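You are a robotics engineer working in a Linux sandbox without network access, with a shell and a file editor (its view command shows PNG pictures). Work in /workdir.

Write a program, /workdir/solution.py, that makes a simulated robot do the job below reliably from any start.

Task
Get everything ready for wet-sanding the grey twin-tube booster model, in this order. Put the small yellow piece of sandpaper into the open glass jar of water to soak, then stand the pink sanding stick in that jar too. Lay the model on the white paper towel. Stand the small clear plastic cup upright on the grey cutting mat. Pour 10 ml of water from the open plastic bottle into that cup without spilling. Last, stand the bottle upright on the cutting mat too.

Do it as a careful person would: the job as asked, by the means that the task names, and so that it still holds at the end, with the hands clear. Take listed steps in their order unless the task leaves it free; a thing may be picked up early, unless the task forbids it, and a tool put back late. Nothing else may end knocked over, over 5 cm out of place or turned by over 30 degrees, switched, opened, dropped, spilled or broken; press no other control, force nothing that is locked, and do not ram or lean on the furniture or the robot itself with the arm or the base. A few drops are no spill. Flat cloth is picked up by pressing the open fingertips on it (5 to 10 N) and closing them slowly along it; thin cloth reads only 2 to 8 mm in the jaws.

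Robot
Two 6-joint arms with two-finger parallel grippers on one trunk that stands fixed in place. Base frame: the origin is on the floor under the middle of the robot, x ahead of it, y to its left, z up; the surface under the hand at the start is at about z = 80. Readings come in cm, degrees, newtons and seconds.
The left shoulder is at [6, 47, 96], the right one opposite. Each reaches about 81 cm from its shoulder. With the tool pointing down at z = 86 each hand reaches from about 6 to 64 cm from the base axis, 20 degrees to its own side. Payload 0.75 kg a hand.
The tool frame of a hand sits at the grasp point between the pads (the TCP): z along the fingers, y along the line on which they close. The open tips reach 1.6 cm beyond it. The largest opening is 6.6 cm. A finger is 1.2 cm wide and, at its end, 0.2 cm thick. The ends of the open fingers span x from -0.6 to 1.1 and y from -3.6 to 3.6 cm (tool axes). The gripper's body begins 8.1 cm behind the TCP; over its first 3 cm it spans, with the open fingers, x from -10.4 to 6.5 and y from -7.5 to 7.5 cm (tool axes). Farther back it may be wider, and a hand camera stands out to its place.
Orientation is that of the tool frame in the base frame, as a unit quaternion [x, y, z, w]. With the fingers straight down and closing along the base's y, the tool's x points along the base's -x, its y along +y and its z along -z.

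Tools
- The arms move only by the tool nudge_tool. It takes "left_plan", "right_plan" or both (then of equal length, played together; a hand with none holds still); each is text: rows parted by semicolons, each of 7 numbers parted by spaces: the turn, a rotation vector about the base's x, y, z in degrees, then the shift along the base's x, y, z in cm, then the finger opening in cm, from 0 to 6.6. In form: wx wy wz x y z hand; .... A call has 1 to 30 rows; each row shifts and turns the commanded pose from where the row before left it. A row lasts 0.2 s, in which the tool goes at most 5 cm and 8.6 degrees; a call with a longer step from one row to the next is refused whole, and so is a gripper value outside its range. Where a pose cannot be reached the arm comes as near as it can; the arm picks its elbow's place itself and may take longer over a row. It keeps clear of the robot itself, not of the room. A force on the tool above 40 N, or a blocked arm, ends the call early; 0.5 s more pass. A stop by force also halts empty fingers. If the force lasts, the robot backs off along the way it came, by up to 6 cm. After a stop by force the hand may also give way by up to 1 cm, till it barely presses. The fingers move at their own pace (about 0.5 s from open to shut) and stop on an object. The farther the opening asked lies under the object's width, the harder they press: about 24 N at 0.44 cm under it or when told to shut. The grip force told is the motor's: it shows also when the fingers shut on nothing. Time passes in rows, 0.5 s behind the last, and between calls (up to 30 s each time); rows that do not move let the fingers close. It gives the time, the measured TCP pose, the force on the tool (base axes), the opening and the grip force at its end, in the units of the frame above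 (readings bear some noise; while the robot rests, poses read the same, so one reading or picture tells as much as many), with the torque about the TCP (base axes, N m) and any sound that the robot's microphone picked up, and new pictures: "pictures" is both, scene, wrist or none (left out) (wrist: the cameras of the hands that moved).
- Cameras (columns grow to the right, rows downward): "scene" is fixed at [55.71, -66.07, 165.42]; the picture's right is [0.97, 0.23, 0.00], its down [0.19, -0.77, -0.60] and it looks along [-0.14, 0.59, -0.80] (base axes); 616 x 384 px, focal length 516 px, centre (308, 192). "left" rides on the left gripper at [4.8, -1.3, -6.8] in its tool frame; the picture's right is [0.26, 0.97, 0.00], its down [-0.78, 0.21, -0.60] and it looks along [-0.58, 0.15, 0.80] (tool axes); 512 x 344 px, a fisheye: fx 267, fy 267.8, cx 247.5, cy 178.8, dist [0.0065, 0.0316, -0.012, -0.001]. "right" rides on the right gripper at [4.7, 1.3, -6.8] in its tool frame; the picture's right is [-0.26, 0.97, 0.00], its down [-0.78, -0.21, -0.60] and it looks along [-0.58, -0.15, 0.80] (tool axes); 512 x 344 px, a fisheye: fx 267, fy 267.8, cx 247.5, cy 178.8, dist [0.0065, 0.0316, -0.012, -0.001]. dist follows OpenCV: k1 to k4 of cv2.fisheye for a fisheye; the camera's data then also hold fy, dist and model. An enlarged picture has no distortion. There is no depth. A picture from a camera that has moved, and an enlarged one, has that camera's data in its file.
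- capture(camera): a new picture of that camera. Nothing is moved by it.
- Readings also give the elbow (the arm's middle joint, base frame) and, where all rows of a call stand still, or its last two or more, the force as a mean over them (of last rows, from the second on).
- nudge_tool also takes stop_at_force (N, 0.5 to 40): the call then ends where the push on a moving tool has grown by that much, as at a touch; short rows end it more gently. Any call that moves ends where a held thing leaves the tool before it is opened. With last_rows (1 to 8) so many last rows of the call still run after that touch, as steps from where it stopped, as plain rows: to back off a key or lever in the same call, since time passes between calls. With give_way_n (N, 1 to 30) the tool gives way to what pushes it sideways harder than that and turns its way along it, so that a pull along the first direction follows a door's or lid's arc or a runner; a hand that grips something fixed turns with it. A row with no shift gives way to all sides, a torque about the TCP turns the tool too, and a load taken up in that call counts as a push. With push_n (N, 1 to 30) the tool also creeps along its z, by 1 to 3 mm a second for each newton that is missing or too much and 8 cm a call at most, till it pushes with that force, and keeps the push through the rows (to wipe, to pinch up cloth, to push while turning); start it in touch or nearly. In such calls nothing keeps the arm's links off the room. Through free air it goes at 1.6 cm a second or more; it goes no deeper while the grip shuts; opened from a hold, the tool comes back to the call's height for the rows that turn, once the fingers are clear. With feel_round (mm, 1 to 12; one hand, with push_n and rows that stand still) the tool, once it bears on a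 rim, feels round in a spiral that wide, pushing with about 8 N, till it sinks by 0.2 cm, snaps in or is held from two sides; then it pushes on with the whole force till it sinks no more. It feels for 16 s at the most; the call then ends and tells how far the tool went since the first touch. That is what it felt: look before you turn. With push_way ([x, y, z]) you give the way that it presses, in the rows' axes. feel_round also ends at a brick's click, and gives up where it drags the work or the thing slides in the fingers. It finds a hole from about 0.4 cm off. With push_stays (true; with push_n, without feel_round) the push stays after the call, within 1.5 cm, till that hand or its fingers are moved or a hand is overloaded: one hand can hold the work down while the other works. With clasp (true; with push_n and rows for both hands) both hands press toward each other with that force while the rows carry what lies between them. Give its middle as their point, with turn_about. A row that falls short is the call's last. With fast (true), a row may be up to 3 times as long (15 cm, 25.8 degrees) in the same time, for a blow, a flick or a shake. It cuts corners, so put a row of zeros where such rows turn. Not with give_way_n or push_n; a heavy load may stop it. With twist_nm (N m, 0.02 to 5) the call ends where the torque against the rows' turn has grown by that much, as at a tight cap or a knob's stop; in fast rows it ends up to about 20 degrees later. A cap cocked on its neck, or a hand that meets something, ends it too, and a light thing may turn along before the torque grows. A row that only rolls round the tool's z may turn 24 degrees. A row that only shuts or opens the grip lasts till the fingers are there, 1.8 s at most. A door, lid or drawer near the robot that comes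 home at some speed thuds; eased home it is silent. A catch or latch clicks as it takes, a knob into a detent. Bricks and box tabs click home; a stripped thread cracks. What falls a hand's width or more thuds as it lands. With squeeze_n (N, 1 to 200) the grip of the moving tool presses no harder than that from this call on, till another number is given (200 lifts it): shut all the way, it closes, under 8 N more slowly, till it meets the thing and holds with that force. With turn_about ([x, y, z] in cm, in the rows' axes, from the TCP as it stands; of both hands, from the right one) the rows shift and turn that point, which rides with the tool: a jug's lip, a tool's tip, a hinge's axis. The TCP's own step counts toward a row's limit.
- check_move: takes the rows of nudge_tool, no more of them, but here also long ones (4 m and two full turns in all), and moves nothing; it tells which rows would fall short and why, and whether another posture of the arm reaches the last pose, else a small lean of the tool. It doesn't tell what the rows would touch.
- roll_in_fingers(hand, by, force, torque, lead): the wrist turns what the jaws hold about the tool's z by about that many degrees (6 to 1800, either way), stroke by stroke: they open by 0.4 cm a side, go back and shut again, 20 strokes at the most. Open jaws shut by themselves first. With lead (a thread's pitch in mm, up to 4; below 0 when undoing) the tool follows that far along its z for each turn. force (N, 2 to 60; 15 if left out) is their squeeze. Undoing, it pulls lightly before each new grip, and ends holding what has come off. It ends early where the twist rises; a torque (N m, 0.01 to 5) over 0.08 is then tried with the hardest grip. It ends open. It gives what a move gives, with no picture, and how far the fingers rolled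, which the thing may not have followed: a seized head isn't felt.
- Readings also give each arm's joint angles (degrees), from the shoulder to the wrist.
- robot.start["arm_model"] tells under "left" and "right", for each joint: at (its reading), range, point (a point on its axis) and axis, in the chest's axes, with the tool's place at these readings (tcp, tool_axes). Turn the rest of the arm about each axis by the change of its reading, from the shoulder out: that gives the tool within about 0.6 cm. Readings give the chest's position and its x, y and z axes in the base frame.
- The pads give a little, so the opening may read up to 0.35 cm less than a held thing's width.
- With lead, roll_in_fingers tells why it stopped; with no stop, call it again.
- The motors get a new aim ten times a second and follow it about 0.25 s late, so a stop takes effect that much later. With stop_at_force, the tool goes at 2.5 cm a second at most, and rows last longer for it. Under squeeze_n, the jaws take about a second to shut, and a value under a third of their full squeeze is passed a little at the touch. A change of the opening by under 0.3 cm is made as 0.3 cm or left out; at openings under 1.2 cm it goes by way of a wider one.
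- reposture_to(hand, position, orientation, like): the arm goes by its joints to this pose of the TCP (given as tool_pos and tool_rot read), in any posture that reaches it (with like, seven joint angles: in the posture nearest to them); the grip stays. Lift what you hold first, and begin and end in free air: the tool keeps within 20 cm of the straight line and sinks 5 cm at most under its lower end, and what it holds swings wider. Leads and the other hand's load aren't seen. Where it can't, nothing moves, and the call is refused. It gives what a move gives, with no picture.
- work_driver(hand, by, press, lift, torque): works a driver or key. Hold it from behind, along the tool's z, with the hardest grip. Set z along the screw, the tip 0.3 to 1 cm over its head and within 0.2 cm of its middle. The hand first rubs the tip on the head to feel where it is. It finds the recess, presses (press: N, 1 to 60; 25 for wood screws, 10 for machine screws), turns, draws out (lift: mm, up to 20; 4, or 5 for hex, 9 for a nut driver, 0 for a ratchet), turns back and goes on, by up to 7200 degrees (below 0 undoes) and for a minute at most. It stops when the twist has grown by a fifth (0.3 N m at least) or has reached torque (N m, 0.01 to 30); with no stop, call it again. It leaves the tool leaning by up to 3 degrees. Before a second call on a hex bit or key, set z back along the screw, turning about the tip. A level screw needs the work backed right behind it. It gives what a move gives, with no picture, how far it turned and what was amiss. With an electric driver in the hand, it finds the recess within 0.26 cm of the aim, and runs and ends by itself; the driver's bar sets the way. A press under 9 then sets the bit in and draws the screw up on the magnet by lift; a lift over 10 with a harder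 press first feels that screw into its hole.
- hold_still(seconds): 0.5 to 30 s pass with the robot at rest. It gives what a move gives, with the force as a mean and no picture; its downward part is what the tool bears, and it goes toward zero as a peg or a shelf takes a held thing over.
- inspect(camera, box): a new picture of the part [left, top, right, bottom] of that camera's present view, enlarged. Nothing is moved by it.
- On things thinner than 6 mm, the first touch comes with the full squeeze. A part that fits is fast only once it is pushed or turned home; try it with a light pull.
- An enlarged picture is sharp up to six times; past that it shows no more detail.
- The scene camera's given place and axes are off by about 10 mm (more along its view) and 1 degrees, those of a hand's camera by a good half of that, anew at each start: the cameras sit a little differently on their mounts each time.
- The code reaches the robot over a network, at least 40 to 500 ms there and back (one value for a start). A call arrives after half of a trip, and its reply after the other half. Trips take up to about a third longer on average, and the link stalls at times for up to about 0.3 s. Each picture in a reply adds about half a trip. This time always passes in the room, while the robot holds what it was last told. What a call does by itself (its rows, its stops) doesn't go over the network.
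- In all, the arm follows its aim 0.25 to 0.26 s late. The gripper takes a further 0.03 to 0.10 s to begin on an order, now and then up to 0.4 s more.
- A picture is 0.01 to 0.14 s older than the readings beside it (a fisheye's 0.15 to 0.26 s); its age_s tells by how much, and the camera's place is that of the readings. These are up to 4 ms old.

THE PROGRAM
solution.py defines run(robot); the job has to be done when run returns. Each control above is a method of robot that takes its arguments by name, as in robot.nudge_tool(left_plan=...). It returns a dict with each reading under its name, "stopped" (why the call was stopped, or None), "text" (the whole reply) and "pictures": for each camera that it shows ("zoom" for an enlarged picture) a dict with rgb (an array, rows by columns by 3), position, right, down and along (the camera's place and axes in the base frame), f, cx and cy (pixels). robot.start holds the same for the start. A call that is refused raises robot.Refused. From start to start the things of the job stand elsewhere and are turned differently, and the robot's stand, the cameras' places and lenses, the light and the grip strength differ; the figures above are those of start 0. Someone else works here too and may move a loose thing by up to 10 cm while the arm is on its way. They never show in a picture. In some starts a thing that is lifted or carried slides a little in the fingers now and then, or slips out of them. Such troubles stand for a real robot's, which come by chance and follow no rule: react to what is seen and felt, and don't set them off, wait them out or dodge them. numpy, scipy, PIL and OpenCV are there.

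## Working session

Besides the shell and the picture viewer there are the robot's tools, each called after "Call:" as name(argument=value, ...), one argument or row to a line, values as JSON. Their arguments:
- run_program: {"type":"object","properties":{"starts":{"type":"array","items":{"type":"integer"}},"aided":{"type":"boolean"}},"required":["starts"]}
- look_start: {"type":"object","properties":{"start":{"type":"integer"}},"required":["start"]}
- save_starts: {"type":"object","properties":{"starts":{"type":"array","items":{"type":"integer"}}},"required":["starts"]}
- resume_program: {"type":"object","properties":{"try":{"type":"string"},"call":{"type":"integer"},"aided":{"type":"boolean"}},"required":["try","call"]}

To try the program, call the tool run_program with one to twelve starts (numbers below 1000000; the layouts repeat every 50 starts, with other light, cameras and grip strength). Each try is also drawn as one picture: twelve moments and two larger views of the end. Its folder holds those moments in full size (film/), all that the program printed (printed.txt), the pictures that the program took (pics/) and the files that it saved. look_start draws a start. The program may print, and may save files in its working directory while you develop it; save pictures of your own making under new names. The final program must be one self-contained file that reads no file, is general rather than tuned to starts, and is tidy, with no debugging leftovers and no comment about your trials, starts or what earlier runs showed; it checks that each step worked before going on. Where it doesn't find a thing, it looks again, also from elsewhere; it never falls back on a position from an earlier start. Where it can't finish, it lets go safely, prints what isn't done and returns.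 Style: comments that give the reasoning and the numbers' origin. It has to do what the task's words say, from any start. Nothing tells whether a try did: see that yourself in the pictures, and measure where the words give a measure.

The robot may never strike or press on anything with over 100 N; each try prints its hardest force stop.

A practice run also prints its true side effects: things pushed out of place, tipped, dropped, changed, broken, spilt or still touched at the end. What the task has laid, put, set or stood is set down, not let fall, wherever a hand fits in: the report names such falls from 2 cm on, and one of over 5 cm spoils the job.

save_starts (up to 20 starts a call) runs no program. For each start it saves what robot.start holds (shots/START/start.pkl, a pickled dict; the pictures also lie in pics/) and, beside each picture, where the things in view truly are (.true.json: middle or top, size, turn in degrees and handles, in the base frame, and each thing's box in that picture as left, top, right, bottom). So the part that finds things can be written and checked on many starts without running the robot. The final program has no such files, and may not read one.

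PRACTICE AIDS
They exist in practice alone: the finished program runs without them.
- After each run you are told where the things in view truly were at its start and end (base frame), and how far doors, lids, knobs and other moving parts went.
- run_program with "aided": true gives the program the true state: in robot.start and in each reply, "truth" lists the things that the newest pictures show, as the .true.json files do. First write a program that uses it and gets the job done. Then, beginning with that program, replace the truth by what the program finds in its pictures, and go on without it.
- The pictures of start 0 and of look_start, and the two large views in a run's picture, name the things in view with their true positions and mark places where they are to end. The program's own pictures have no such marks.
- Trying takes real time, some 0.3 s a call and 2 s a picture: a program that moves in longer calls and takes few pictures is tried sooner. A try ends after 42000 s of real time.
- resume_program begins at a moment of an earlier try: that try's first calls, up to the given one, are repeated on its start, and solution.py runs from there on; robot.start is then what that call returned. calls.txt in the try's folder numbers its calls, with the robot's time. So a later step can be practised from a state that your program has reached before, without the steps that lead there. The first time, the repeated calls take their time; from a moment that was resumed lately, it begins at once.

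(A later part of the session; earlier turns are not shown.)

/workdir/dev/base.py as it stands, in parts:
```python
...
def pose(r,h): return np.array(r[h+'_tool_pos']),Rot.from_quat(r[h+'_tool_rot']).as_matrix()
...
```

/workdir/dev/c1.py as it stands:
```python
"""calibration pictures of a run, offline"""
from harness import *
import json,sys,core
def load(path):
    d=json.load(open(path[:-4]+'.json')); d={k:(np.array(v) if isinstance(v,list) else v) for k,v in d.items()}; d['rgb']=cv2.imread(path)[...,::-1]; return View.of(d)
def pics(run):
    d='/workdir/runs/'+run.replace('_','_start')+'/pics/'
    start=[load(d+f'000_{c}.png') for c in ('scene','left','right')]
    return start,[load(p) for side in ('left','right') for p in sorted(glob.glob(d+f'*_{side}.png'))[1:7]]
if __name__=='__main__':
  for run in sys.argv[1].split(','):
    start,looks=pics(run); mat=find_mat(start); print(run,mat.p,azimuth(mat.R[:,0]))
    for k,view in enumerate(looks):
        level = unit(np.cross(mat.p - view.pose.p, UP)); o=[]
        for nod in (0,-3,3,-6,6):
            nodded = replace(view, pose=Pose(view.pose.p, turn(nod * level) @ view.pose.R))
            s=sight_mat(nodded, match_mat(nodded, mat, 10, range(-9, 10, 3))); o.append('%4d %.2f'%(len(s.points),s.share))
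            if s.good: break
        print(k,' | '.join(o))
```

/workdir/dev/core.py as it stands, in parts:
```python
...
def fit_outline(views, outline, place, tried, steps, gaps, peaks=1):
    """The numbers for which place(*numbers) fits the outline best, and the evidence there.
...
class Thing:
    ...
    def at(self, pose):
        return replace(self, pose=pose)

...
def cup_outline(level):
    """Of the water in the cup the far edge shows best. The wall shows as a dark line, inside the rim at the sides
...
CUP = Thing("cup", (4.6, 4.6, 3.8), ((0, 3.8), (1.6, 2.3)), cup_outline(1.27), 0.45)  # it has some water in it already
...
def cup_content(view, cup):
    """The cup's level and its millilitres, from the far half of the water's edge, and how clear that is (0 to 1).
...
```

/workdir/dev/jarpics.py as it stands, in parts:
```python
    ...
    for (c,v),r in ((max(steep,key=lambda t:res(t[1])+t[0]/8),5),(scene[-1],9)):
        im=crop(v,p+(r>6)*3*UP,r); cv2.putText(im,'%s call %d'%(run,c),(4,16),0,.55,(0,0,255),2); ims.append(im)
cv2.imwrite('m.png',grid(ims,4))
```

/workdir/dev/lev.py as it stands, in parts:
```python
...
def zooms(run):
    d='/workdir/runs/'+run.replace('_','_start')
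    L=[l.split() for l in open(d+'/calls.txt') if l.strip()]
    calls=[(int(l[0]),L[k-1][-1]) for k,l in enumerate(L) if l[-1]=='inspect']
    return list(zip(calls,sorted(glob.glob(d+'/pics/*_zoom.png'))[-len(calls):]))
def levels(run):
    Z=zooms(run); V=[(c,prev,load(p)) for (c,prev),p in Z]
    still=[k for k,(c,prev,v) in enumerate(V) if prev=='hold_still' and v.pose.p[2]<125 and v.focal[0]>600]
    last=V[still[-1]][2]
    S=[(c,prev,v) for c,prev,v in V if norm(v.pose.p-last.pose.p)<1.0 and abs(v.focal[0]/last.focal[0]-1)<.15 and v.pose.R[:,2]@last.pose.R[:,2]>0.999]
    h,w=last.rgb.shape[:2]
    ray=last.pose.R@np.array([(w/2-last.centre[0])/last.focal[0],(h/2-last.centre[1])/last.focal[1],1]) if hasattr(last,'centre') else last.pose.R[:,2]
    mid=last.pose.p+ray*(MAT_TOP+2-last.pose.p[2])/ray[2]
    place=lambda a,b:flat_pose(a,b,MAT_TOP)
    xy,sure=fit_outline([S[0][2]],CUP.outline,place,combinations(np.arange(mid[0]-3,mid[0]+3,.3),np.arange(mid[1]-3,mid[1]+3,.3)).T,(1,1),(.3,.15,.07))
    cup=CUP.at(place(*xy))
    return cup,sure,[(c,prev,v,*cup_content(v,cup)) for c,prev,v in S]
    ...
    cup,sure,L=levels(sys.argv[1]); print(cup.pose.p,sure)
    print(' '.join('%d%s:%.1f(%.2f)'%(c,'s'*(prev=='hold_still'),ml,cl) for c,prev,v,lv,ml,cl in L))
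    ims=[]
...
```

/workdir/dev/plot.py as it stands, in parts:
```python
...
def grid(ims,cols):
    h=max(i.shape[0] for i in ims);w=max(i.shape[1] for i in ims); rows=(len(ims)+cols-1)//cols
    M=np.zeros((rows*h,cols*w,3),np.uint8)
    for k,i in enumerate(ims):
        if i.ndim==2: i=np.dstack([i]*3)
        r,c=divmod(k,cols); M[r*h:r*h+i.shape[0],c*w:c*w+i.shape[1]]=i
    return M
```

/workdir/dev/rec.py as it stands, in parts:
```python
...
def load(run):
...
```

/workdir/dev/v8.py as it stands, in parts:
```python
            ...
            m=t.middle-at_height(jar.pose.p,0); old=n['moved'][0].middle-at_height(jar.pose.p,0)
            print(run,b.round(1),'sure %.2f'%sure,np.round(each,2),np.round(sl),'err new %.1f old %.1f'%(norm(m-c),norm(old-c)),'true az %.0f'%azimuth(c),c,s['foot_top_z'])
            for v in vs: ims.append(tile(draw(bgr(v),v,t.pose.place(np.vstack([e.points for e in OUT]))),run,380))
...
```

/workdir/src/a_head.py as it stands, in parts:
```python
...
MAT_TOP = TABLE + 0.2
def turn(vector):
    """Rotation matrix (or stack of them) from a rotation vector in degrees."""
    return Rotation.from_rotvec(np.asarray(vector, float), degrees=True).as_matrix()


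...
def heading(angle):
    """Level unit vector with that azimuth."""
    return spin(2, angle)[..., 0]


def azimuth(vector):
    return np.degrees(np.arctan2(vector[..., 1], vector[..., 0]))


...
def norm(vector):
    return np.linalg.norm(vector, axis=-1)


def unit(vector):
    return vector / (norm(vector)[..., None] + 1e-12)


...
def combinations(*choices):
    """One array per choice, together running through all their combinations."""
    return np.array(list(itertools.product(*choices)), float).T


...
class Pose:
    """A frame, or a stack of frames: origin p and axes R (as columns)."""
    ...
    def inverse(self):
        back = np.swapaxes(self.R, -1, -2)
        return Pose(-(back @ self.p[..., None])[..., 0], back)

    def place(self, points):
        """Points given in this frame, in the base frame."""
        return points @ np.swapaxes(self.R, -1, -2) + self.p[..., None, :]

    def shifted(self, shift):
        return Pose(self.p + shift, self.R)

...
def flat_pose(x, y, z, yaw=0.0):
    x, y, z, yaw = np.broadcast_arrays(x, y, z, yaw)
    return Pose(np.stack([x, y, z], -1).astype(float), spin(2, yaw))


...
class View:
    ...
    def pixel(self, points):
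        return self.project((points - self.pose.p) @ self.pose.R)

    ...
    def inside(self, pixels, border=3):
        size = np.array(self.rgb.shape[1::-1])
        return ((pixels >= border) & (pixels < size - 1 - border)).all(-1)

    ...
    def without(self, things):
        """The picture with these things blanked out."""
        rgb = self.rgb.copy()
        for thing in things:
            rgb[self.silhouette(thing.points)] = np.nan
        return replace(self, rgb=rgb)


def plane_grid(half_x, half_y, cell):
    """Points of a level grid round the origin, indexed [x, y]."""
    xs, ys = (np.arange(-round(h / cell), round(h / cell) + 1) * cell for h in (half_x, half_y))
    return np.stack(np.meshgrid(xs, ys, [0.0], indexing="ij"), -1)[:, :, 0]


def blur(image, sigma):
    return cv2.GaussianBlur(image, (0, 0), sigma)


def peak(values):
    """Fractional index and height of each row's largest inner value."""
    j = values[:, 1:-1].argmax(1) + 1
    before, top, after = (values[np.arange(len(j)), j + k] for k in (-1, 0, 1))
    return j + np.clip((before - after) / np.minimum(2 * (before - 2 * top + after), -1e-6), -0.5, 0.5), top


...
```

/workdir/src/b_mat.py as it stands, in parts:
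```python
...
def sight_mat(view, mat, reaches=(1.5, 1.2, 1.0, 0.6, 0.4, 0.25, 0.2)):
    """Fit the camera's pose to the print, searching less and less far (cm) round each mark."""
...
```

View /workdir/dev/m.png

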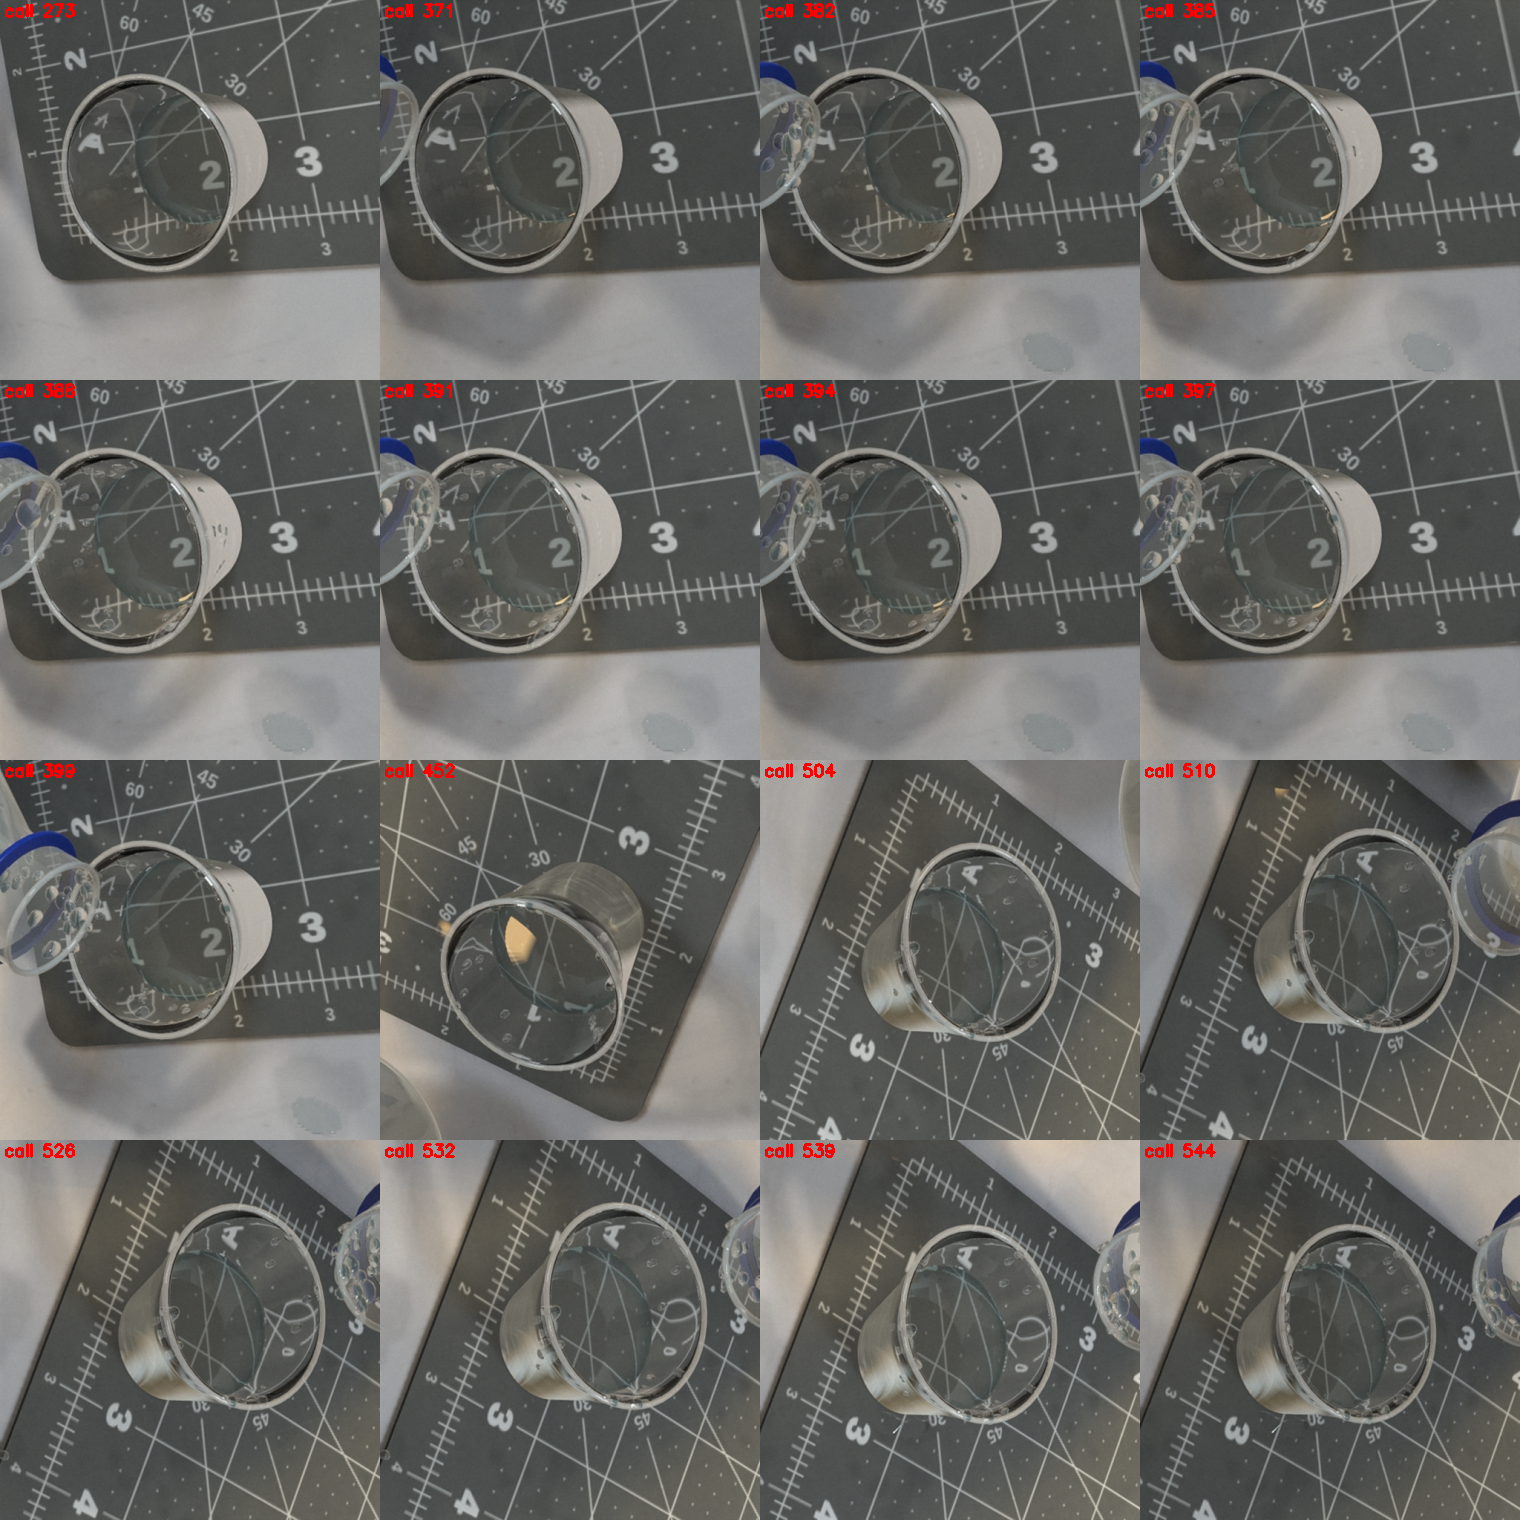

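```bash
cd /workdir/dev; export OMP_NUM_THREADS=1; cat > lev3.py <<'E'
"""levels in a stretch of calls, camera posed by the mat's print"""
from lev import *
run,cx,cy,mx,my=sys.argv[1].split(','); cx,cy,mx,my=map(float,(cx,cy,mx,my)); mat=flat_pose(mx,my,MAT_TOP); place=lambda a,b:flat_pose(a,b,MAT_TOP)
Z={c:(prev,f) for (c,prev),f in zooms(run)}
for seg in sys.argv[2:]:
    c0,c1,level=seg.split(':'); c0,c1=int(c0),int(c1); out=cup_outline(float(level)); first=load(Z[c0][1])
    near=[(c,Z[c][0],load(Z[c][1])) for c in Z if c0-8<=c<=c1]; near=[t for t in near if norm(t[2].pose.p-first.pose.p)<1]
    h,w=first.rgb.shape[:2]; ray=first.pose.R@np.r_[(np.array([w,h])/2-first.centre)/first.focal,1]
    mid=first.pose.p+ray*(MAT_TOP+2-first.pose.p[2])/ray[2]
    seen,_=fit_outline([first],out,place,combinations(np.arange(mid[0]-2,mid[0]+2,.3),np.arange(mid[1]-2,mid[1]+2,.3)).T,(1,1),(.3,.15))
    a,b=(unit(np.r_[p,MAT_TOP+2]-first.pose.p) for p in (seen,(cx,cy))); found=[]
    for v in [t[2] for t in sorted(near,key=lambda t:t[2].focal[0])[:3]]:
        for share in (0.5,1):
          for roll in (-5,-2.5,0,2.5,5):
            R=turn(roll*b)@turn(share*np.degrees(np.cross(a,b)))
            d=norm(np.r_[cx,cy,MAT_TOP+2]-v.pose.p); p=np.r_[cx,cy,MAT_TOP+2]-d*(R@a)
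            s=sight_mat(replace(v,pose=Pose(p,R@v.pose.R)),mat,(1.0,0.6,0.4,0.25,0.2,0.15)); found.append((len(s.points)*s.share,v,s))
    _,v,s=max(found,key=lambda t:t[0]); fix=(mat@s.view.pose)@v.pose.inverse()
    S=[(c,prev,replace(v,pose=fix@v.pose)) for c,prev,v in near if c>=c0 and abs(v.focal[0]/first.focal[0]-1)<.15]
    xy,sure=fit_outline([S[0][2]],out[2:],place,combinations(np.arange(cx-.6,cx+.6,.15),np.arange(cy-.6,cy+.6,.15)).T,(1,1),(.25,.12,.07))
    cup=CUP.at(place(*xy)); print(seg,'marks',len(s.points),'cup off',(xy-[cx,cy]).round(2),'sure %.2f'%sure,'bearing %.0f slant %.0f'%(azimuth(S[0][2].pose.p-cup.pose.p),np.degrees(np.arccos(unit(S[0][2].pose.p-cup.middle)[2]))))
    print('   ',' '.join('%d%s:%.1f(%.2f)'%(c,'s'*(prev=='hold_still'),*cup_content(v,cup)[1:]) for c,prev,v in S[:2]+S[2:][-13:]))
E
python3 lev3.py 064_4046,53.9,2.9,67.2,-14.9 273:399:1.27 452:452:2.1 504:544:2.1; grep -n "def without" -A22 ../src/*.py | sed -n 1,40p; grep -n "def pouring" -A25 ../src/g_plan.py; grep -n "def pour_goal" -A40 ../src/g_plan.py
```

```text
273:399:1.27 marks 182 cup off [-0.07 -0.08] sure 0.79 bearing -82 slant 29
    273:10.3(0.90) 277:11.0(0.91) 321:11.5(0.88) 325:11.5(0.89) 328:11.5(0.88) 332:11.2(0.90) 335:11.2(0.90) 339:11.3(0.88) 342:11.7(0.88) 345:11.7(0.87) 349:11.6(0.88) 352:11.6(0.89) 356:11.7(0.88) 361:11.5(0.89) 364:11.4(0.90)
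452:452:2.1 marks 250 cup off [-0.08 -0.08] sure 0.83 bearing -108 slant 39
    452:17.4(0.90)
504:544:2.1 marks 263 cup off [-0.07 -0.03] sure 0.85 bearing -133 slant 35
    504:17.5(0.89) 510:17.8(0.89) 513:17.6(0.89) 516:17.5(0.89) 519:18.0(0.89) 522:17.9(0.89) 526:17.9(0.89) 529:17.8(0.89) 532:19.8(0.89) 534s:18.9(0.90) 537:21.9(0.89) 539s:20.8(0.90) 542:22.8(0.91) 544s:22.0(0.90)
../src/a_head.py:197:    def without(self, things):
../src/a_head.py-198-        """The picture with these things blanked out."""
../src/a_head.py-199-        rgb = self.rgb.copy()
../src/a_head.py-200-        for thing in things:
../src/a_head.py-201-            rgb[self.silhouette(thing.points)] = np.nan
../src/a_head.py-202-        return replace(self, rgb=rgb)
../src/a_head.py-203-
../src/a_head.py-204-
../src/a_head.py-205-def plane_grid(half_x, half_y, cell):
../src/a_head.py-206-    """Points of a level grid round the origin, indexed [x, y]."""
../src/a_head.py-207-    xs, ys = (np.arange(-round(h / cell), round(h / cell) + 1) * cell for h in (half_x, half_y))
../src/a_head.py-208-    return np.stack(np.meshgrid(xs, ys, [0.0], indexing="ij"), -1)[:, :, 0]
../src/a_head.py-209-
../src/a_head.py-210-
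../src/a_head.py-211-def blur(image, sigma):
../src/a_head.py-212-    return cv2.GaussianBlur(image, (0, 0), sigma)
../src/a_head.py-213-
../src/a_head.py-214-
../src/a_head.py-215-def peak(values):
../src/a_head.py-216-    """Fractional index and height of each row's largest inner value."""
../src/a_head.py-217-    j = values[:, 1:-1].argmax(1) + 1
../src/a_head.py-218-    before, top, after = (values[np.arange(len(j)), j + k] for k in (-1, 0, 1))
../src/a_head.py-219-    return j + np.clip((before - after) / np.minimum(2 * (before - 2 * top + after), -1e-6), -0.5, 0.5), top
--
../src/d_sight.py:25:def without_blue(view):
../src/d_sight.py-26-    """The bottle's deep blue ring and cap would pass for water."""
../src/d_sight.py-27-    return blanked(view, -YELLOW, 0.6)
../src/d_sight.py-28-
../src/d_sight.py-29-
../src/d_sight.py-30-@dataclass
../src/d_sight.py-31-class Edge:
../src/d_sight.py-32-    """Points on an outline, their outward normals, and the colour change that counts as clear there.
../src/d_sight.py-33-
../src/d_sight.py-34-    A "step" has more of the colour inside than outside, a "faint" one just that much more, a "line" of some
../src/d_sight.py-35-    width more than on both sides, and "any" is a step of either sign. Two weights are for the light bench and
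../src/d_sight.py-36-    for the dark mat behind it. With a thickness, the face toward the camera is meant. An edge of a round thing
../src/d_sight.py-37-    is given as it looks from the thing's x.
../src/d_sight.py-38-    """
../src/d_sight.py-39-    points: np.ndarray
../src/d_sight.py-40-    normals: np.ndarray
83:def pouring(cup, hold, toward, aside, tilt):
84-    """The bottle's pose when tilted toward an azimuth, from which the fingers point that far aside.
85-
86-    Its lip is as low over the cup as its foot allows.
87-    """
88-    angle, tilted = np.radians(tilt), spin(2, toward) @ spin(1, tilt)
89-    foot = BOTTLE.height * np.cos(angle) + (BOTTLE.size[0] / 2 - LIP[0]) * np.sin(angle)
90-    height = np.maximum(foot + np.interp(tilt, (0, 20, 50, 70), (4.3, 2.5, 2.5, 1.7)), CUP.height + LIP_ABOVE)
91-    back = np.interp(tilt, (0, 40), (7.0, 0.7))  # the stream leaves the lip forward
92-    # Unless the fingers point square across, a dip swings the lip sideways while it lowers it by 0.6 cm.
93-    across = 0.6 / np.tan(np.radians(aside))
94-    lip = (cup.pose.p + np.multiply.outer(height, UP) - np.asarray(back)[..., None] * heading(toward)
95-           + np.asarray(across)[..., None] * heading(toward + 90))
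96-    return Pose(lip - tilted @ LIP, tilted @ spin(2, aside - azimuth(hold.R[:, 2])))
97-
98-
99-class Planner:
100-    """Chooses grasps and goals. A hold is the tool's pose in the frame of the thing that it holds.
101-
102-    Each goal comes with its worth: about 1 with room and reach to spare, below IMPOSSIBLE if there is none.
103-    """
104-
105-    def __init__(self, bench):
106-        self.bench, self.things = bench, bench.things
107-        self.paper_spots = np.zeros((0, 3))  # where the paper lies in the jar, from the jar's foot
108-        self.paper_sunk = True
243:    def pour_goal(self, arm, hold, wrist):
244-        """The azimuth toward which to tilt the bottle, and how far aside from that the fingers point."""
245-        # Tilted mostly sideways the bottle lies on a finger and cannot swing between the pads,
246-        # and the hand's roll alone can dose the water.
247-        toward, aside = combinations(range(0, 360, 10), (-90, -75, -60, -45, 45, 60, 75, 90))
248-        load, stages = BOTTLE.at(hold.inverse()).points, []
249-        for tilt in (0, 20, 40, 60, 75, 85, 96):
250-            poses = pouring(self.things[CUP.name], hold, toward, aside, tilt) @ hold
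251-            stages += [(poses, WIDE_OPEN, None, [BOTTLE.name]),
252-                       (poses, WIDE_OPEN, load, [BOTTLE.name, CUP.name, BENCH])]
253-        comfort = self.bench.comfort(arm, stages) * same_wrist(arm.solve(stages[0][0]), wrist)
254-        # The other hand sees best into the cup if the bottle is tilted toward it.
255-        away = np.abs(wrap(toward - azimuth(self.bench.other(arm).shoulder - self.things[CUP.name].pose.p))) / 180
256-        k, worth = best_option(np.minimum(comfort, 1 - 0.65 * away), (90 - np.abs(aside)) / 150)
257-        return (toward[k], aside[k]), worth
258-
259-    def pour_and_stand(self, arm, hold, wrist):
260-        goal, worth = self.bottle_goal(arm, hold, wrist)
261-        if worth > IMPOSSIBLE:
262-            worth = min(worth + 0.3, self.pour_goal(arm, hold, wrist)[1])
263-        return goal, worth
264-
265-
```

```bash
cd /workdir/dev; export OMP_NUM_THREADS=1; cat > lev4.py <<'E'
"""each cup picture: reading, and how far the mat's print has moved against the first picture (toward the far edge)"""
from lev import *
for run in sys.argv[1:]:
    cup,sure,L=levels(run); v0=L[1][2]
    grid_=cup.pose.p+plane_grid(3.6,3.6,0.03); away=heading(azimuth(cup.pose.p-v0.pose.p))
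    def top(v):
        w=v.without([cup]); g=np.log(w.rgb.mean(-1)+8).astype(np.float32); px=v.pixel(grid_).astype(np.float32)
        t=cv2.remap(g,px,None,cv2.INTER_LINEAR,borderValue=np.nan); ok=np.isfinite(t); t=np.where(ok,t,0); m=ok.astype(np.float32)
        t=(blur(t,1)/np.maximum(blur(m,1),1e-3)-blur(t,5)/np.maximum(blur(m,5),1e-3))*cv2.erode(m,np.ones((7,7))); return t.astype(np.float32)
    t0=top(v0); o=[]
    for c,prev,v,lv,ml,cl in L[1:]:
        r=cv2.matchTemplate(top(v),t0[12:-12,12:-12],cv2.TM_CCORR); i,j=np.unravel_index(r.argmax(),r.shape)
        d=(np.array([peak(r[:,j][None])[0][0],peak(r[i][None])[0][0]])-12)*.03
        ml2=cup_content(v,cup.at(cup.pose.shifted([*d,0])))[1]
        o.append('%d%s:%.1f/%+.2f/%.1f'%(c,'s'*(prev=='hold_still'),ml,10*d@away[:2],ml2))
    print(run,' '.join(o[:3]+['..']+o[3:][-15:]),flush=True)
E
(python3 lev4.py 064_4000 064_4005 064_4013 064_4022 064_4027 063_2006 > a1.txt 2>&1 &); python3 lev4.py 064_4031 064_4034 064_4041 064_4048 063_3011 063_3020 > a2.txt 2>&1; sleep 8; cat a1.txt a2.txt
```

```text
064_4000 245:10.1/-0.00/10.1 250:9.9/-0.21/10.1 254:9.9/-0.25/10.1 .. 316:9.5/-0.69/10.1 319:9.5/-0.70/10.1 323:9.4/-0.74/10.1 326:9.5/-0.70/10.1 330:9.4/-0.73/10.1 333:10.0/-0.69/10.6 336:11.3/-0.67/11.9 339:11.9/-0.73/12.6 342:14.1/-0.70/14.8 345:15.9/-0.69/16.6 348:16.8/-0.71/17.5 351:18.1/-0.71/18.8 353s:17.3/-0.68/18.0 356:19.6/-0.71/20.4 358s:18.8/-0.70/19.5
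064_4005 248:10.3/-0.00/10.3 252:10.5/+0.19/10.4 256:10.6/+0.29/10.4 .. 314:10.2/-0.05/10.3 317:10.3/+0.05/10.3 321:10.3/+0.05/10.3 324:10.2/-0.08/10.3 328:10.2/-0.09/10.3 331:10.2/-0.10/10.3 335:10.3/-0.11/10.4 338:12.5/-0.09/12.6 341:14.0/-0.12/14.1 344:16.4/-0.10/16.5 347:17.6/-0.12/17.7 350:18.7/-0.11/18.9 352s:18.0/-0.12/18.1 355:20.7/-0.07/20.9 357s:20.0/-0.04/20.1
064_4013 245:9.9/-0.01/9.9 249:9.8/-0.11/9.9 253:9.9/-0.19/9.9 .. 296:10.4/+0.11/10.0 300:10.4/+0.00/10.1 303:10.5/-0.01/10.1 307:10.5/-0.04/10.1 310:10.4/-0.03/10.0 314:11.3/+0.16/10.5 317:12.6/+0.16/11.7 320:13.5/+0.09/12.5 323:14.7/+0.13/13.6 326:16.3/+0.02/15.5 329:18.1/+0.02/17.6 332:19.4/+0.05/18.8 334s:18.6/+0.08/17.9 337:21.5/+0.05/21.1 339s:20.5/+0.04/20.2
064_4022 245:10.3/+0.00/10.3 249:10.6/+0.29/10.4 252:10.5/+0.16/10.3 .. 351:15.1/+0.20/14.9 354:15.0/+0.20/14.8 357:17.7/+0.17/17.5 360:19.3/+0.19/19.1 362s:18.5/+0.27/18.2 365:20.6/+0.25/20.4 367s:19.6/+0.22/19.4 370:19.4/+0.23/19.2 372s:19.4/+0.24/19.1 377:20.1/+0.25/19.8 379s:20.1/+0.25/19.8 382:20.1/+0.25/19.9 384s:20.1/+0.25/19.9 387:20.2/+0.25/19.9 389s:20.1/+0.22/19.9
064_4027 244:10.4/-0.00/10.4 249:10.0/-0.39/10.4 253:10.1/-0.25/10.4 .. 322:9.9/-0.53/10.4 326:9.9/-0.50/10.4 329:9.9/-0.52/10.4 333:10.2/-0.54/10.7 336:10.4/-0.49/10.9 340:12.9/-0.52/13.4 343:14.0/-0.53/14.5 346:15.3/-0.52/15.8 349:17.7/-0.44/18.2 352:18.8/-0.42/19.2 354s:17.9/-0.41/18.4 357:19.9/-0.40/20.3 359s:18.9/-0.44/19.4 362:22.0/-0.42/22.5 364s:21.1/-0.39/21.6
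063_2006 251:9.9/+0.00/9.9 255:10.0/+0.10/9.9 259:10.0/+0.11/9.9 .. 335:10.3/+0.45/10.0 339:10.3/+0.44/10.0 342:10.3/+0.44/10.0 346:10.3/+0.42/10.1 349:10.7/+0.43/10.4 352:13.1/+0.55/12.6 355:15.1/+0.56/14.4 358:15.4/+0.53/14.8 361:16.7/+0.61/16.0 364:19.1/+0.66/18.2 366s:18.1/+0.73/17.2 369:21.1/+0.73/20.2 371s:20.0/+0.66/19.2 374:23.5/+0.76/22.5 376s:22.5/+0.74/21.5
064_4031 225:9.7/-0.00/9.7 230:9.6/-0.10/9.7 234:9.7/-0.04/9.7 .. 299:9.4/-0.38/9.8 303:9.4/-0.42/9.8 306:9.4/-0.28/9.7 310:9.4/-0.30/9.7 313:9.5/-0.39/9.9 317:11.3/-0.37/11.7 320:11.9/-0.40/12.3 323:13.6/-0.39/13.9 326:14.8/-0.35/15.0 329:16.8/-0.34/17.1 332:17.3/-0.32/17.5 335:18.4/-0.27/18.6 337s:17.3/-0.28/17.6 340:20.0/-0.27/20.2 342s:18.8/-0.31/19.1
064_4034 268:9.5/-0.00/9.5 272:9.8/+0.31/9.5 276:9.8/+0.38/9.5 .. 344:9.6/+0.05/9.5 347:9.6/+0.07/9.5 351:9.6/+0.06/9.5 354:9.5/+0.01/9.5 358:9.8/+0.04/9.8 361:13.5/+0.01/13.5 364:14.1/+0.04/14.1 367:13.5/+0.05/13.5 370:14.7/+0.04/14.6 373:15.4/-0.00/15.4 376:16.8/+0.01/16.8 379:18.2/+0.01/18.2 381s:17.4/+0.02/17.4 384:19.2/+0.02/19.2 386s:18.2/-0.02/18.2
064_4041 232:9.4/-0.01/9.4 237:9.4/-0.01/9.5 241:9.4/-0.06/9.6 .. 303:9.5/+0.09/9.5 307:9.6/+0.11/9.5 310:9.6/+0.12/9.5 314:9.5/+0.10/9.5 317:9.6/+0.24/9.5 321:9.6/+0.23/9.5 324:9.9/+0.22/9.7 328:14.4/+0.17/14.3 331:16.6/+0.21/16.4 334:18.1/+0.22/18.0 336s:16.9/+0.17/16.8 339:19.6/+0.15/19.5 341s:18.5/+0.16/18.4 344:22.4/+0.14/22.2 346s:21.3/+0.15/21.2
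064_4048 250:9.8/-0.00/9.8 255:10.0/+0.15/9.8 259:9.8/+0.15/9.7 .. 314:9.8/+0.04/9.8 318:9.8/+0.03/9.7 321:9.8/+0.01/9.8 325:9.8/+0.03/9.7 328:9.8/+0.07/9.7 332:9.9/+0.14/9.7 335:9.7/-0.02/9.7 339:11.6/+0.01/11.5 342:14.1/-0.04/14.1 345:15.5/-0.06/15.5 348:17.5/-0.03/17.5 351:18.1/-0.08/18.2 353s:17.3/-0.16/17.3 356:20.9/-0.14/20.8 358s:19.8/-0.21/19.9
063_3011 288:10.4/-0.00/10.4 293:10.2/-0.11/10.4 297:10.3/-0.06/10.4 .. 349:10.1/-0.18/10.3 352:10.1/-0.18/10.3 356:10.1/-0.15/10.3 359:10.1/-0.15/10.3 363:10.0/-0.21/10.3 366:10.0/-0.24/10.3 370:9.9/-0.25/10.3 373:10.0/-0.23/10.3 377:10.0/-0.25/10.3 380:9.9/-0.27/10.3 384:9.9/-0.25/10.3 387:9.7/-0.26/10.0 391:16.8/+0.04/16.8 394:20.6/+0.05/20.5 396s:19.6/+0.02/19.7
063_3020 224:10.2/-0.00/10.2 230:10.3/+0.05/10.2 234:10.3/+0.06/10.2 .. 300:10.1/-0.13/10.3 303:10.1/-0.16/10.3 307:10.1/-0.17/10.2 310:10.1/-0.13/10.3 314:10.1/-0.15/10.3 317:10.0/-0.21/10.2 321:10.3/-0.12/10.4 324:12.5/-0.11/12.6 327:14.4/-0.09/14.5 330:16.2/-0.14/16.3 333:17.9/-0.11/18.0 336:19.1/-0.06/19.2 338s:18.3/-0.17/18.5 341:20.2/-0.15/20.3 343s:19.3/-0.14/19.5
```

```bash
cd /workdir/dev; export OMP_NUM_THREADS=1; cat > wet.py <<'E'
"""the last scene close-up round the cup"""
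from lev import *
def crop(v,p,r,n=400):
    c=v.pixel(p); s=v.focal[0]*r/norm(p-v.pose.p); k=n/2/s
    return cv2.warpAffine(np.clip(v.rgb,0,255).astype(np.uint8)[...,::-1].copy(),np.array([[k,0,n/2-c[0]*k],[0,k,n/2-c[1]*k]]),(n,n),flags=cv2.INTER_CUBIC)
ims=[]
for a in sys.argv[1:]:
    run,x,y=a.split(','); p=np.array([float(x),float(y),80.5])
    V=[(c,load(f)) for (c,prev),f in zooms(run)[-14:]]
    V=[(c,v) for c,v in V if v.inside(v.pixel(p),90) and v.pose.p[2]>135]
    c,v=V[-1]; im=crop(v,p,11); cv2.putText(im,'%s call %d'%(run,c),(4,16),0,.55,(0,0,255),2); ims.append(im)
cv2.imwrite('m.png',grid(ims,4))
E
python3 wet.py 064_4000,55.8,3.0 064_4005,55.7,3.1 064_4013,58.7,-6.4 064_4022,59.0,-7.2 064_4027,55.6,2.8 064_4031,59.2,-6.8 064_4034,58.8,-7.0 064_4041,54.0,-12.0 064_4048,55.5,-6.3 064_4046,53.9,2.9 063_2006,54.1,-2.1 063_3011,55.4,-6.7; sed -n 150,222p ../src/a_head.py; grep -n "LIP_ABOVE" ../src/*.py; cat ../src/b_mat.py | sed -n 1,200p
```

```text
    rgb: np.ndarray
    pose: Pose
    focal: np.ndarray
    centre: np.ndarray
    fisheye: np.ndarray = None

    @classmethod
    def of(cls, picture):
        axes = np.stack([picture[k] for k in ("right", "down", "along")], 1)
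        pose = Pose(np.array(picture["position"], float), Rotation.from_matrix(axes).as_matrix())
        focal = np.array([picture["f"], picture.get("fy", picture["f"])])
        return cls(picture["rgb"].astype(np.float32), pose, focal,
                   np.array([picture["cx"], picture["cy"]]),
                   picture["dist"] if picture.get("model") == "fisheye" else None)

    @property
    def grey(self):
        return cv2.cvtColor(self.rgb, cv2.COLOR_RGB2GRAY)

    def pixel(self, points):
        return self.project((points - self.pose.p) @ self.pose.R)

    def project(self, local):
        across, depth = local[..., :2], local[..., 2:]
        if self.fisheye is None:
            return across / np.maximum(depth, 1e-3) * self.focal + self.centre
        radius = norm(across)[..., None] + 1e-9
        angle = np.minimum(np.arctan2(radius, depth), 1.6)
        bent = angle * np.polyval([*self.fisheye[::-1], 1], angle ** 2)
        return across / radius * bent * self.focal + self.centre

    def inside(self, pixels, border=3):
        size = np.array(self.rgb.shape[1::-1])
        return ((pixels >= border) & (pixels < size - 1 - border)).all(-1)

    def sample(self, image, points):
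        """The image at a 2-d array of 3-d points; 0 outside the picture."""
        pixels = np.clip(self.pixel(points), -9, 9999).astype(np.float32)
        return cv2.remap(image, pixels[..., 0], pixels[..., 1], cv2.INTER_LINEAR)

    def silhouette(self, points):
        """The pixels that a convex body with these points covers."""
        mask = np.zeros(self.rgb.shape[:2], np.uint8)
        if ((points - self.pose.p) @ self.pose.R[:, 2] > 1).all():
            cv2.fillConvexPoly(mask, cv2.convexHull(self.pixel(points).round().astype(np.int32)), 1)
        return mask > 0

    def without(self, things):
        """The picture with these things blanked out."""
        rgb = self.rgb.copy()
        for thing in things:
            rgb[self.silhouette(thing.points)] = np.nan
        return replace(self, rgb=rgb)


def plane_grid(half_x, half_y, cell):
    """Points of a level grid round the origin, indexed [x, y]."""
    xs, ys = (np.arange(-round(h / cell), round(h / cell) + 1) * cell for h in (half_x, half_y))
    return np.stack(np.meshgrid(xs, ys, [0.0], indexing="ij"), -1)[:, :, 0]


def blur(image, sigma):
    return cv2.GaussianBlur(image, (0, 0), sigma)


def peak(values):
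    """Fractional index and height of each row's largest inner value."""
    j = values[:, 1:-1].argmax(1) + 1
    before, top, after = (values[np.arange(len(j)), j + k] for k in (-1, 0, 1))
    return j + np.clip((before - after) / np.minimum(2 * (before - 2 * top + after), -1e-6), -0.5, 0.5), top


def crossings(view, points, normals, tangents):
../src/g_plan.py:7:LIP_ABOVE = 2.0   # over the cup's rim in pouring; the ring hangs 0.4 cm lower, and a dip takes off 0.9 more
../src/g_plan.py:90:    height = np.maximum(foot + np.interp(tilt, (0, 20, 50, 70), (4.3, 2.5, 2.5, 1.7)), CUP.height + LIP_ABOVE)
# ---------------------------------------------------------------- the mat as a ruler

INCH = 2.54
MAT_HALF = np.array([16.55, 24.2])  # the "18 x 12" mat with its margins, measured
FINGER_GREY = 45                    # the robot is darker than this, the mat is lighter


def mat_marks():
    """Points on the mat's print, their normals (toward the lighter side) and which are thin lines.

    The print is an inch grid with concentric squares of 2, 4, 6 and 8 inches in the middle.
    """
    marks = []
    for normal in (X, -X, Y, -Y):
        along = np.cross(UP, normal)
        for half, sign in ((1, 1), (2, -1), (3, 1), (4, -1)):
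            marks += [((normal * half + along * t) * INCH, normal * sign, 0)
                      for t in np.arange(0.25 - half, half, 0.5)]
        reach, length = abs(normal[:2] @ MAT_HALF), abs(along[:2] @ MAT_HALF) - 1.6
        marks += [(normal * reach + along * t, normal, 0) for t in np.arange(-length, length, 1.5)]
    for normal, along, lines, length in ((X, Y, 5, 8), (Y, X, 8, 5)):
        marks += [((normal * i + along * t) * INCH, normal, 1) for i in range(-lines, lines + 1)
                  for t in np.arange(0.25 - length, length, 0.5) if max(abs(i), abs(t)) > 4.1]
    points, normals, thin = map(np.array, zip(*marks))
    return points, normals, thin.astype(bool)


MAT_POINTS, MAT_NORMALS, MAT_THIN = mat_marks()


def mat_is_light(points):
    """Where the squares' print, or the bench round the mat, is light."""
    ring = np.abs(points[..., :2]).max(-1) / INCH
    return ((ring < 4) & (ring % 2 > 1)) | (np.abs(points[..., :2]) > MAT_HALF).any(-1)


def match_mat(view, guess, reach, yaws):
    """The mat's rough pose in this view, by matching its light and dark areas."""
    cell = 0.5
    pattern = mat_is_light(plane_grid(18, 26, cell)).astype(np.float32)
    pattern -= blur(pattern, 6)
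    grid, grey, found = plane_grid(18 + reach, 26 + reach, cell), view.grey, []
    for yaw in yaws:
        frame = guess @ flat_pose(0, 0, 0, yaw)
        top = view.sample(grey, grid @ frame.R.T + frame.p)
        seen = (top > FINGER_GREY + 10).astype(np.float32)
        top = (top - blur(top * seen, 6) / (blur(seen, 6) + 1e-3)) * seen
        score = cv2.matchTemplate(top, pattern, cv2.TM_CCORR)
        i, j = np.unravel_index(score.argmax(), score.shape)
        found.append((score.max(), frame @ flat_pose(i * cell - reach, j * cell - reach, 0)))
    return max(found, key=lambda item: item[0])[1]


@dataclass
class MatSight:
    """Marks of the mat found in one picture."""
    view: View          # posed in the mat's frame
    points: np.ndarray
    pixels: np.ndarray
    across: np.ndarray
    share: float        # of the marks with an edge nearby, how many fit

    def misfit(self, camera):
        """Pixel distances from the marks, were the camera at this pose in the mat's frame."""
        return ((replace(self.view, pose=camera).pixel(self.points) - self.pixels) * self.across).sum(1)

    @property
    def good(self):
        """Whether it may be right. A wrong fit, as one that is off by a square, can reach a share of 0.8 too."""
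        return len(self.points) > 130 and self.share > 0.7


def sight_mat(view, mat, reaches=(1.5, 1.2, 1.0, 0.6, 0.4, 0.25, 0.2)):
    """Fit the camera's pose to the print, searching less and less far (cm) round each mark."""
    view, grey = replace(view, pose=mat.inverse() @ view.pose), view.grey
    for reach in reaches:
        pixels, across, scale = crossings(view, MAT_POINTS, MAT_NORMALS, np.cross(MAT_NORMALS, UP))
        # The grid lines repeat each inch, so they only count once the search is shorter than half that.
        used = view.inside(pixels) & (~MAT_THIN | ((reach < 1.1) & (scale > 3)))
        span = np.maximum(reach * scale[used], 2.5)[:, None]
        offsets = np.linspace(-1, 1, 41) * span
        far_in, near_in, on, near_out, far_out = (
            profiles(grey, pixels[used], across[used], offsets + k) for k in (-2.2, -1.2, 0, 1.2, 2.2))
        line = (2 * on - far_in - far_out) * (np.abs(far_in - far_out) < 25)
        step = (near_out - near_in) * (np.minimum(near_in, far_in) > FINGER_GREY - 10)
        index, height = peak(np.where(MAT_THIN[used, None], line, step))
        found = pixels[used] + across[used] * (index[:, None] / 20 - 1) * span
        clear = height > 12
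        sight = MatSight(view, MAT_POINTS[used][clear], found[clear], across[used][clear], 0.0)
        if clear.sum() < 30:
            return sight
        fit = least_squares(lambda x: sight.misfit(view.pose @ small_pose(x)), np.zeros(6), loss="cauchy",
                            f_scale=max(0.4, 0.15 * np.median(span)), max_nfev=15)
        view = replace(view, pose=view.pose @ small_pose(fit.x))
    fits = np.abs(fit.fun) < 0.7
    return MatSight(view, sight.points[fits], sight.pixels[fits], sight.across[fits], fits.mean())


def seek_mat(view, mat):
    """As sight_mat, for a camera whose pose may be off by several centimetres and degrees."""
    level, sights = unit(np.cross(mat.p - view.pose.p, UP)), []
    for nod in (0, -3, 3, -6, 6):
        nodded = replace(view, pose=Pose(view.pose.p, turn(nod * level) @ view.pose.R))
        sights.append(sight_mat(nodded, match_mat(nodded, mat, 10, range(-9, 10, 3))))
        if sights[-1].good and sights[-1].share > 0.85:
            break
    return max(sights, key=lambda sight: len(sight.points) * sight.share)


def find_mat(views):
    """The mat's pose, from whichever picture shows it best."""
    found = []
    for view in views:
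        # Searched: any turn, within 30 cm of the middle of the arms' reach ahead.
        rough = match_mat(view, flat_pose(55, 0, MAT_TOP), 30, np.arange(-90, 90, 5))
        sight = sight_mat(view, rough)
        if sight.good:
            found.append((len(sight.points), rough))
    if not found:
        raise Trouble("the cutting mat is not to be seen")
    return max(found, key=lambda item: item[0])[1]
```

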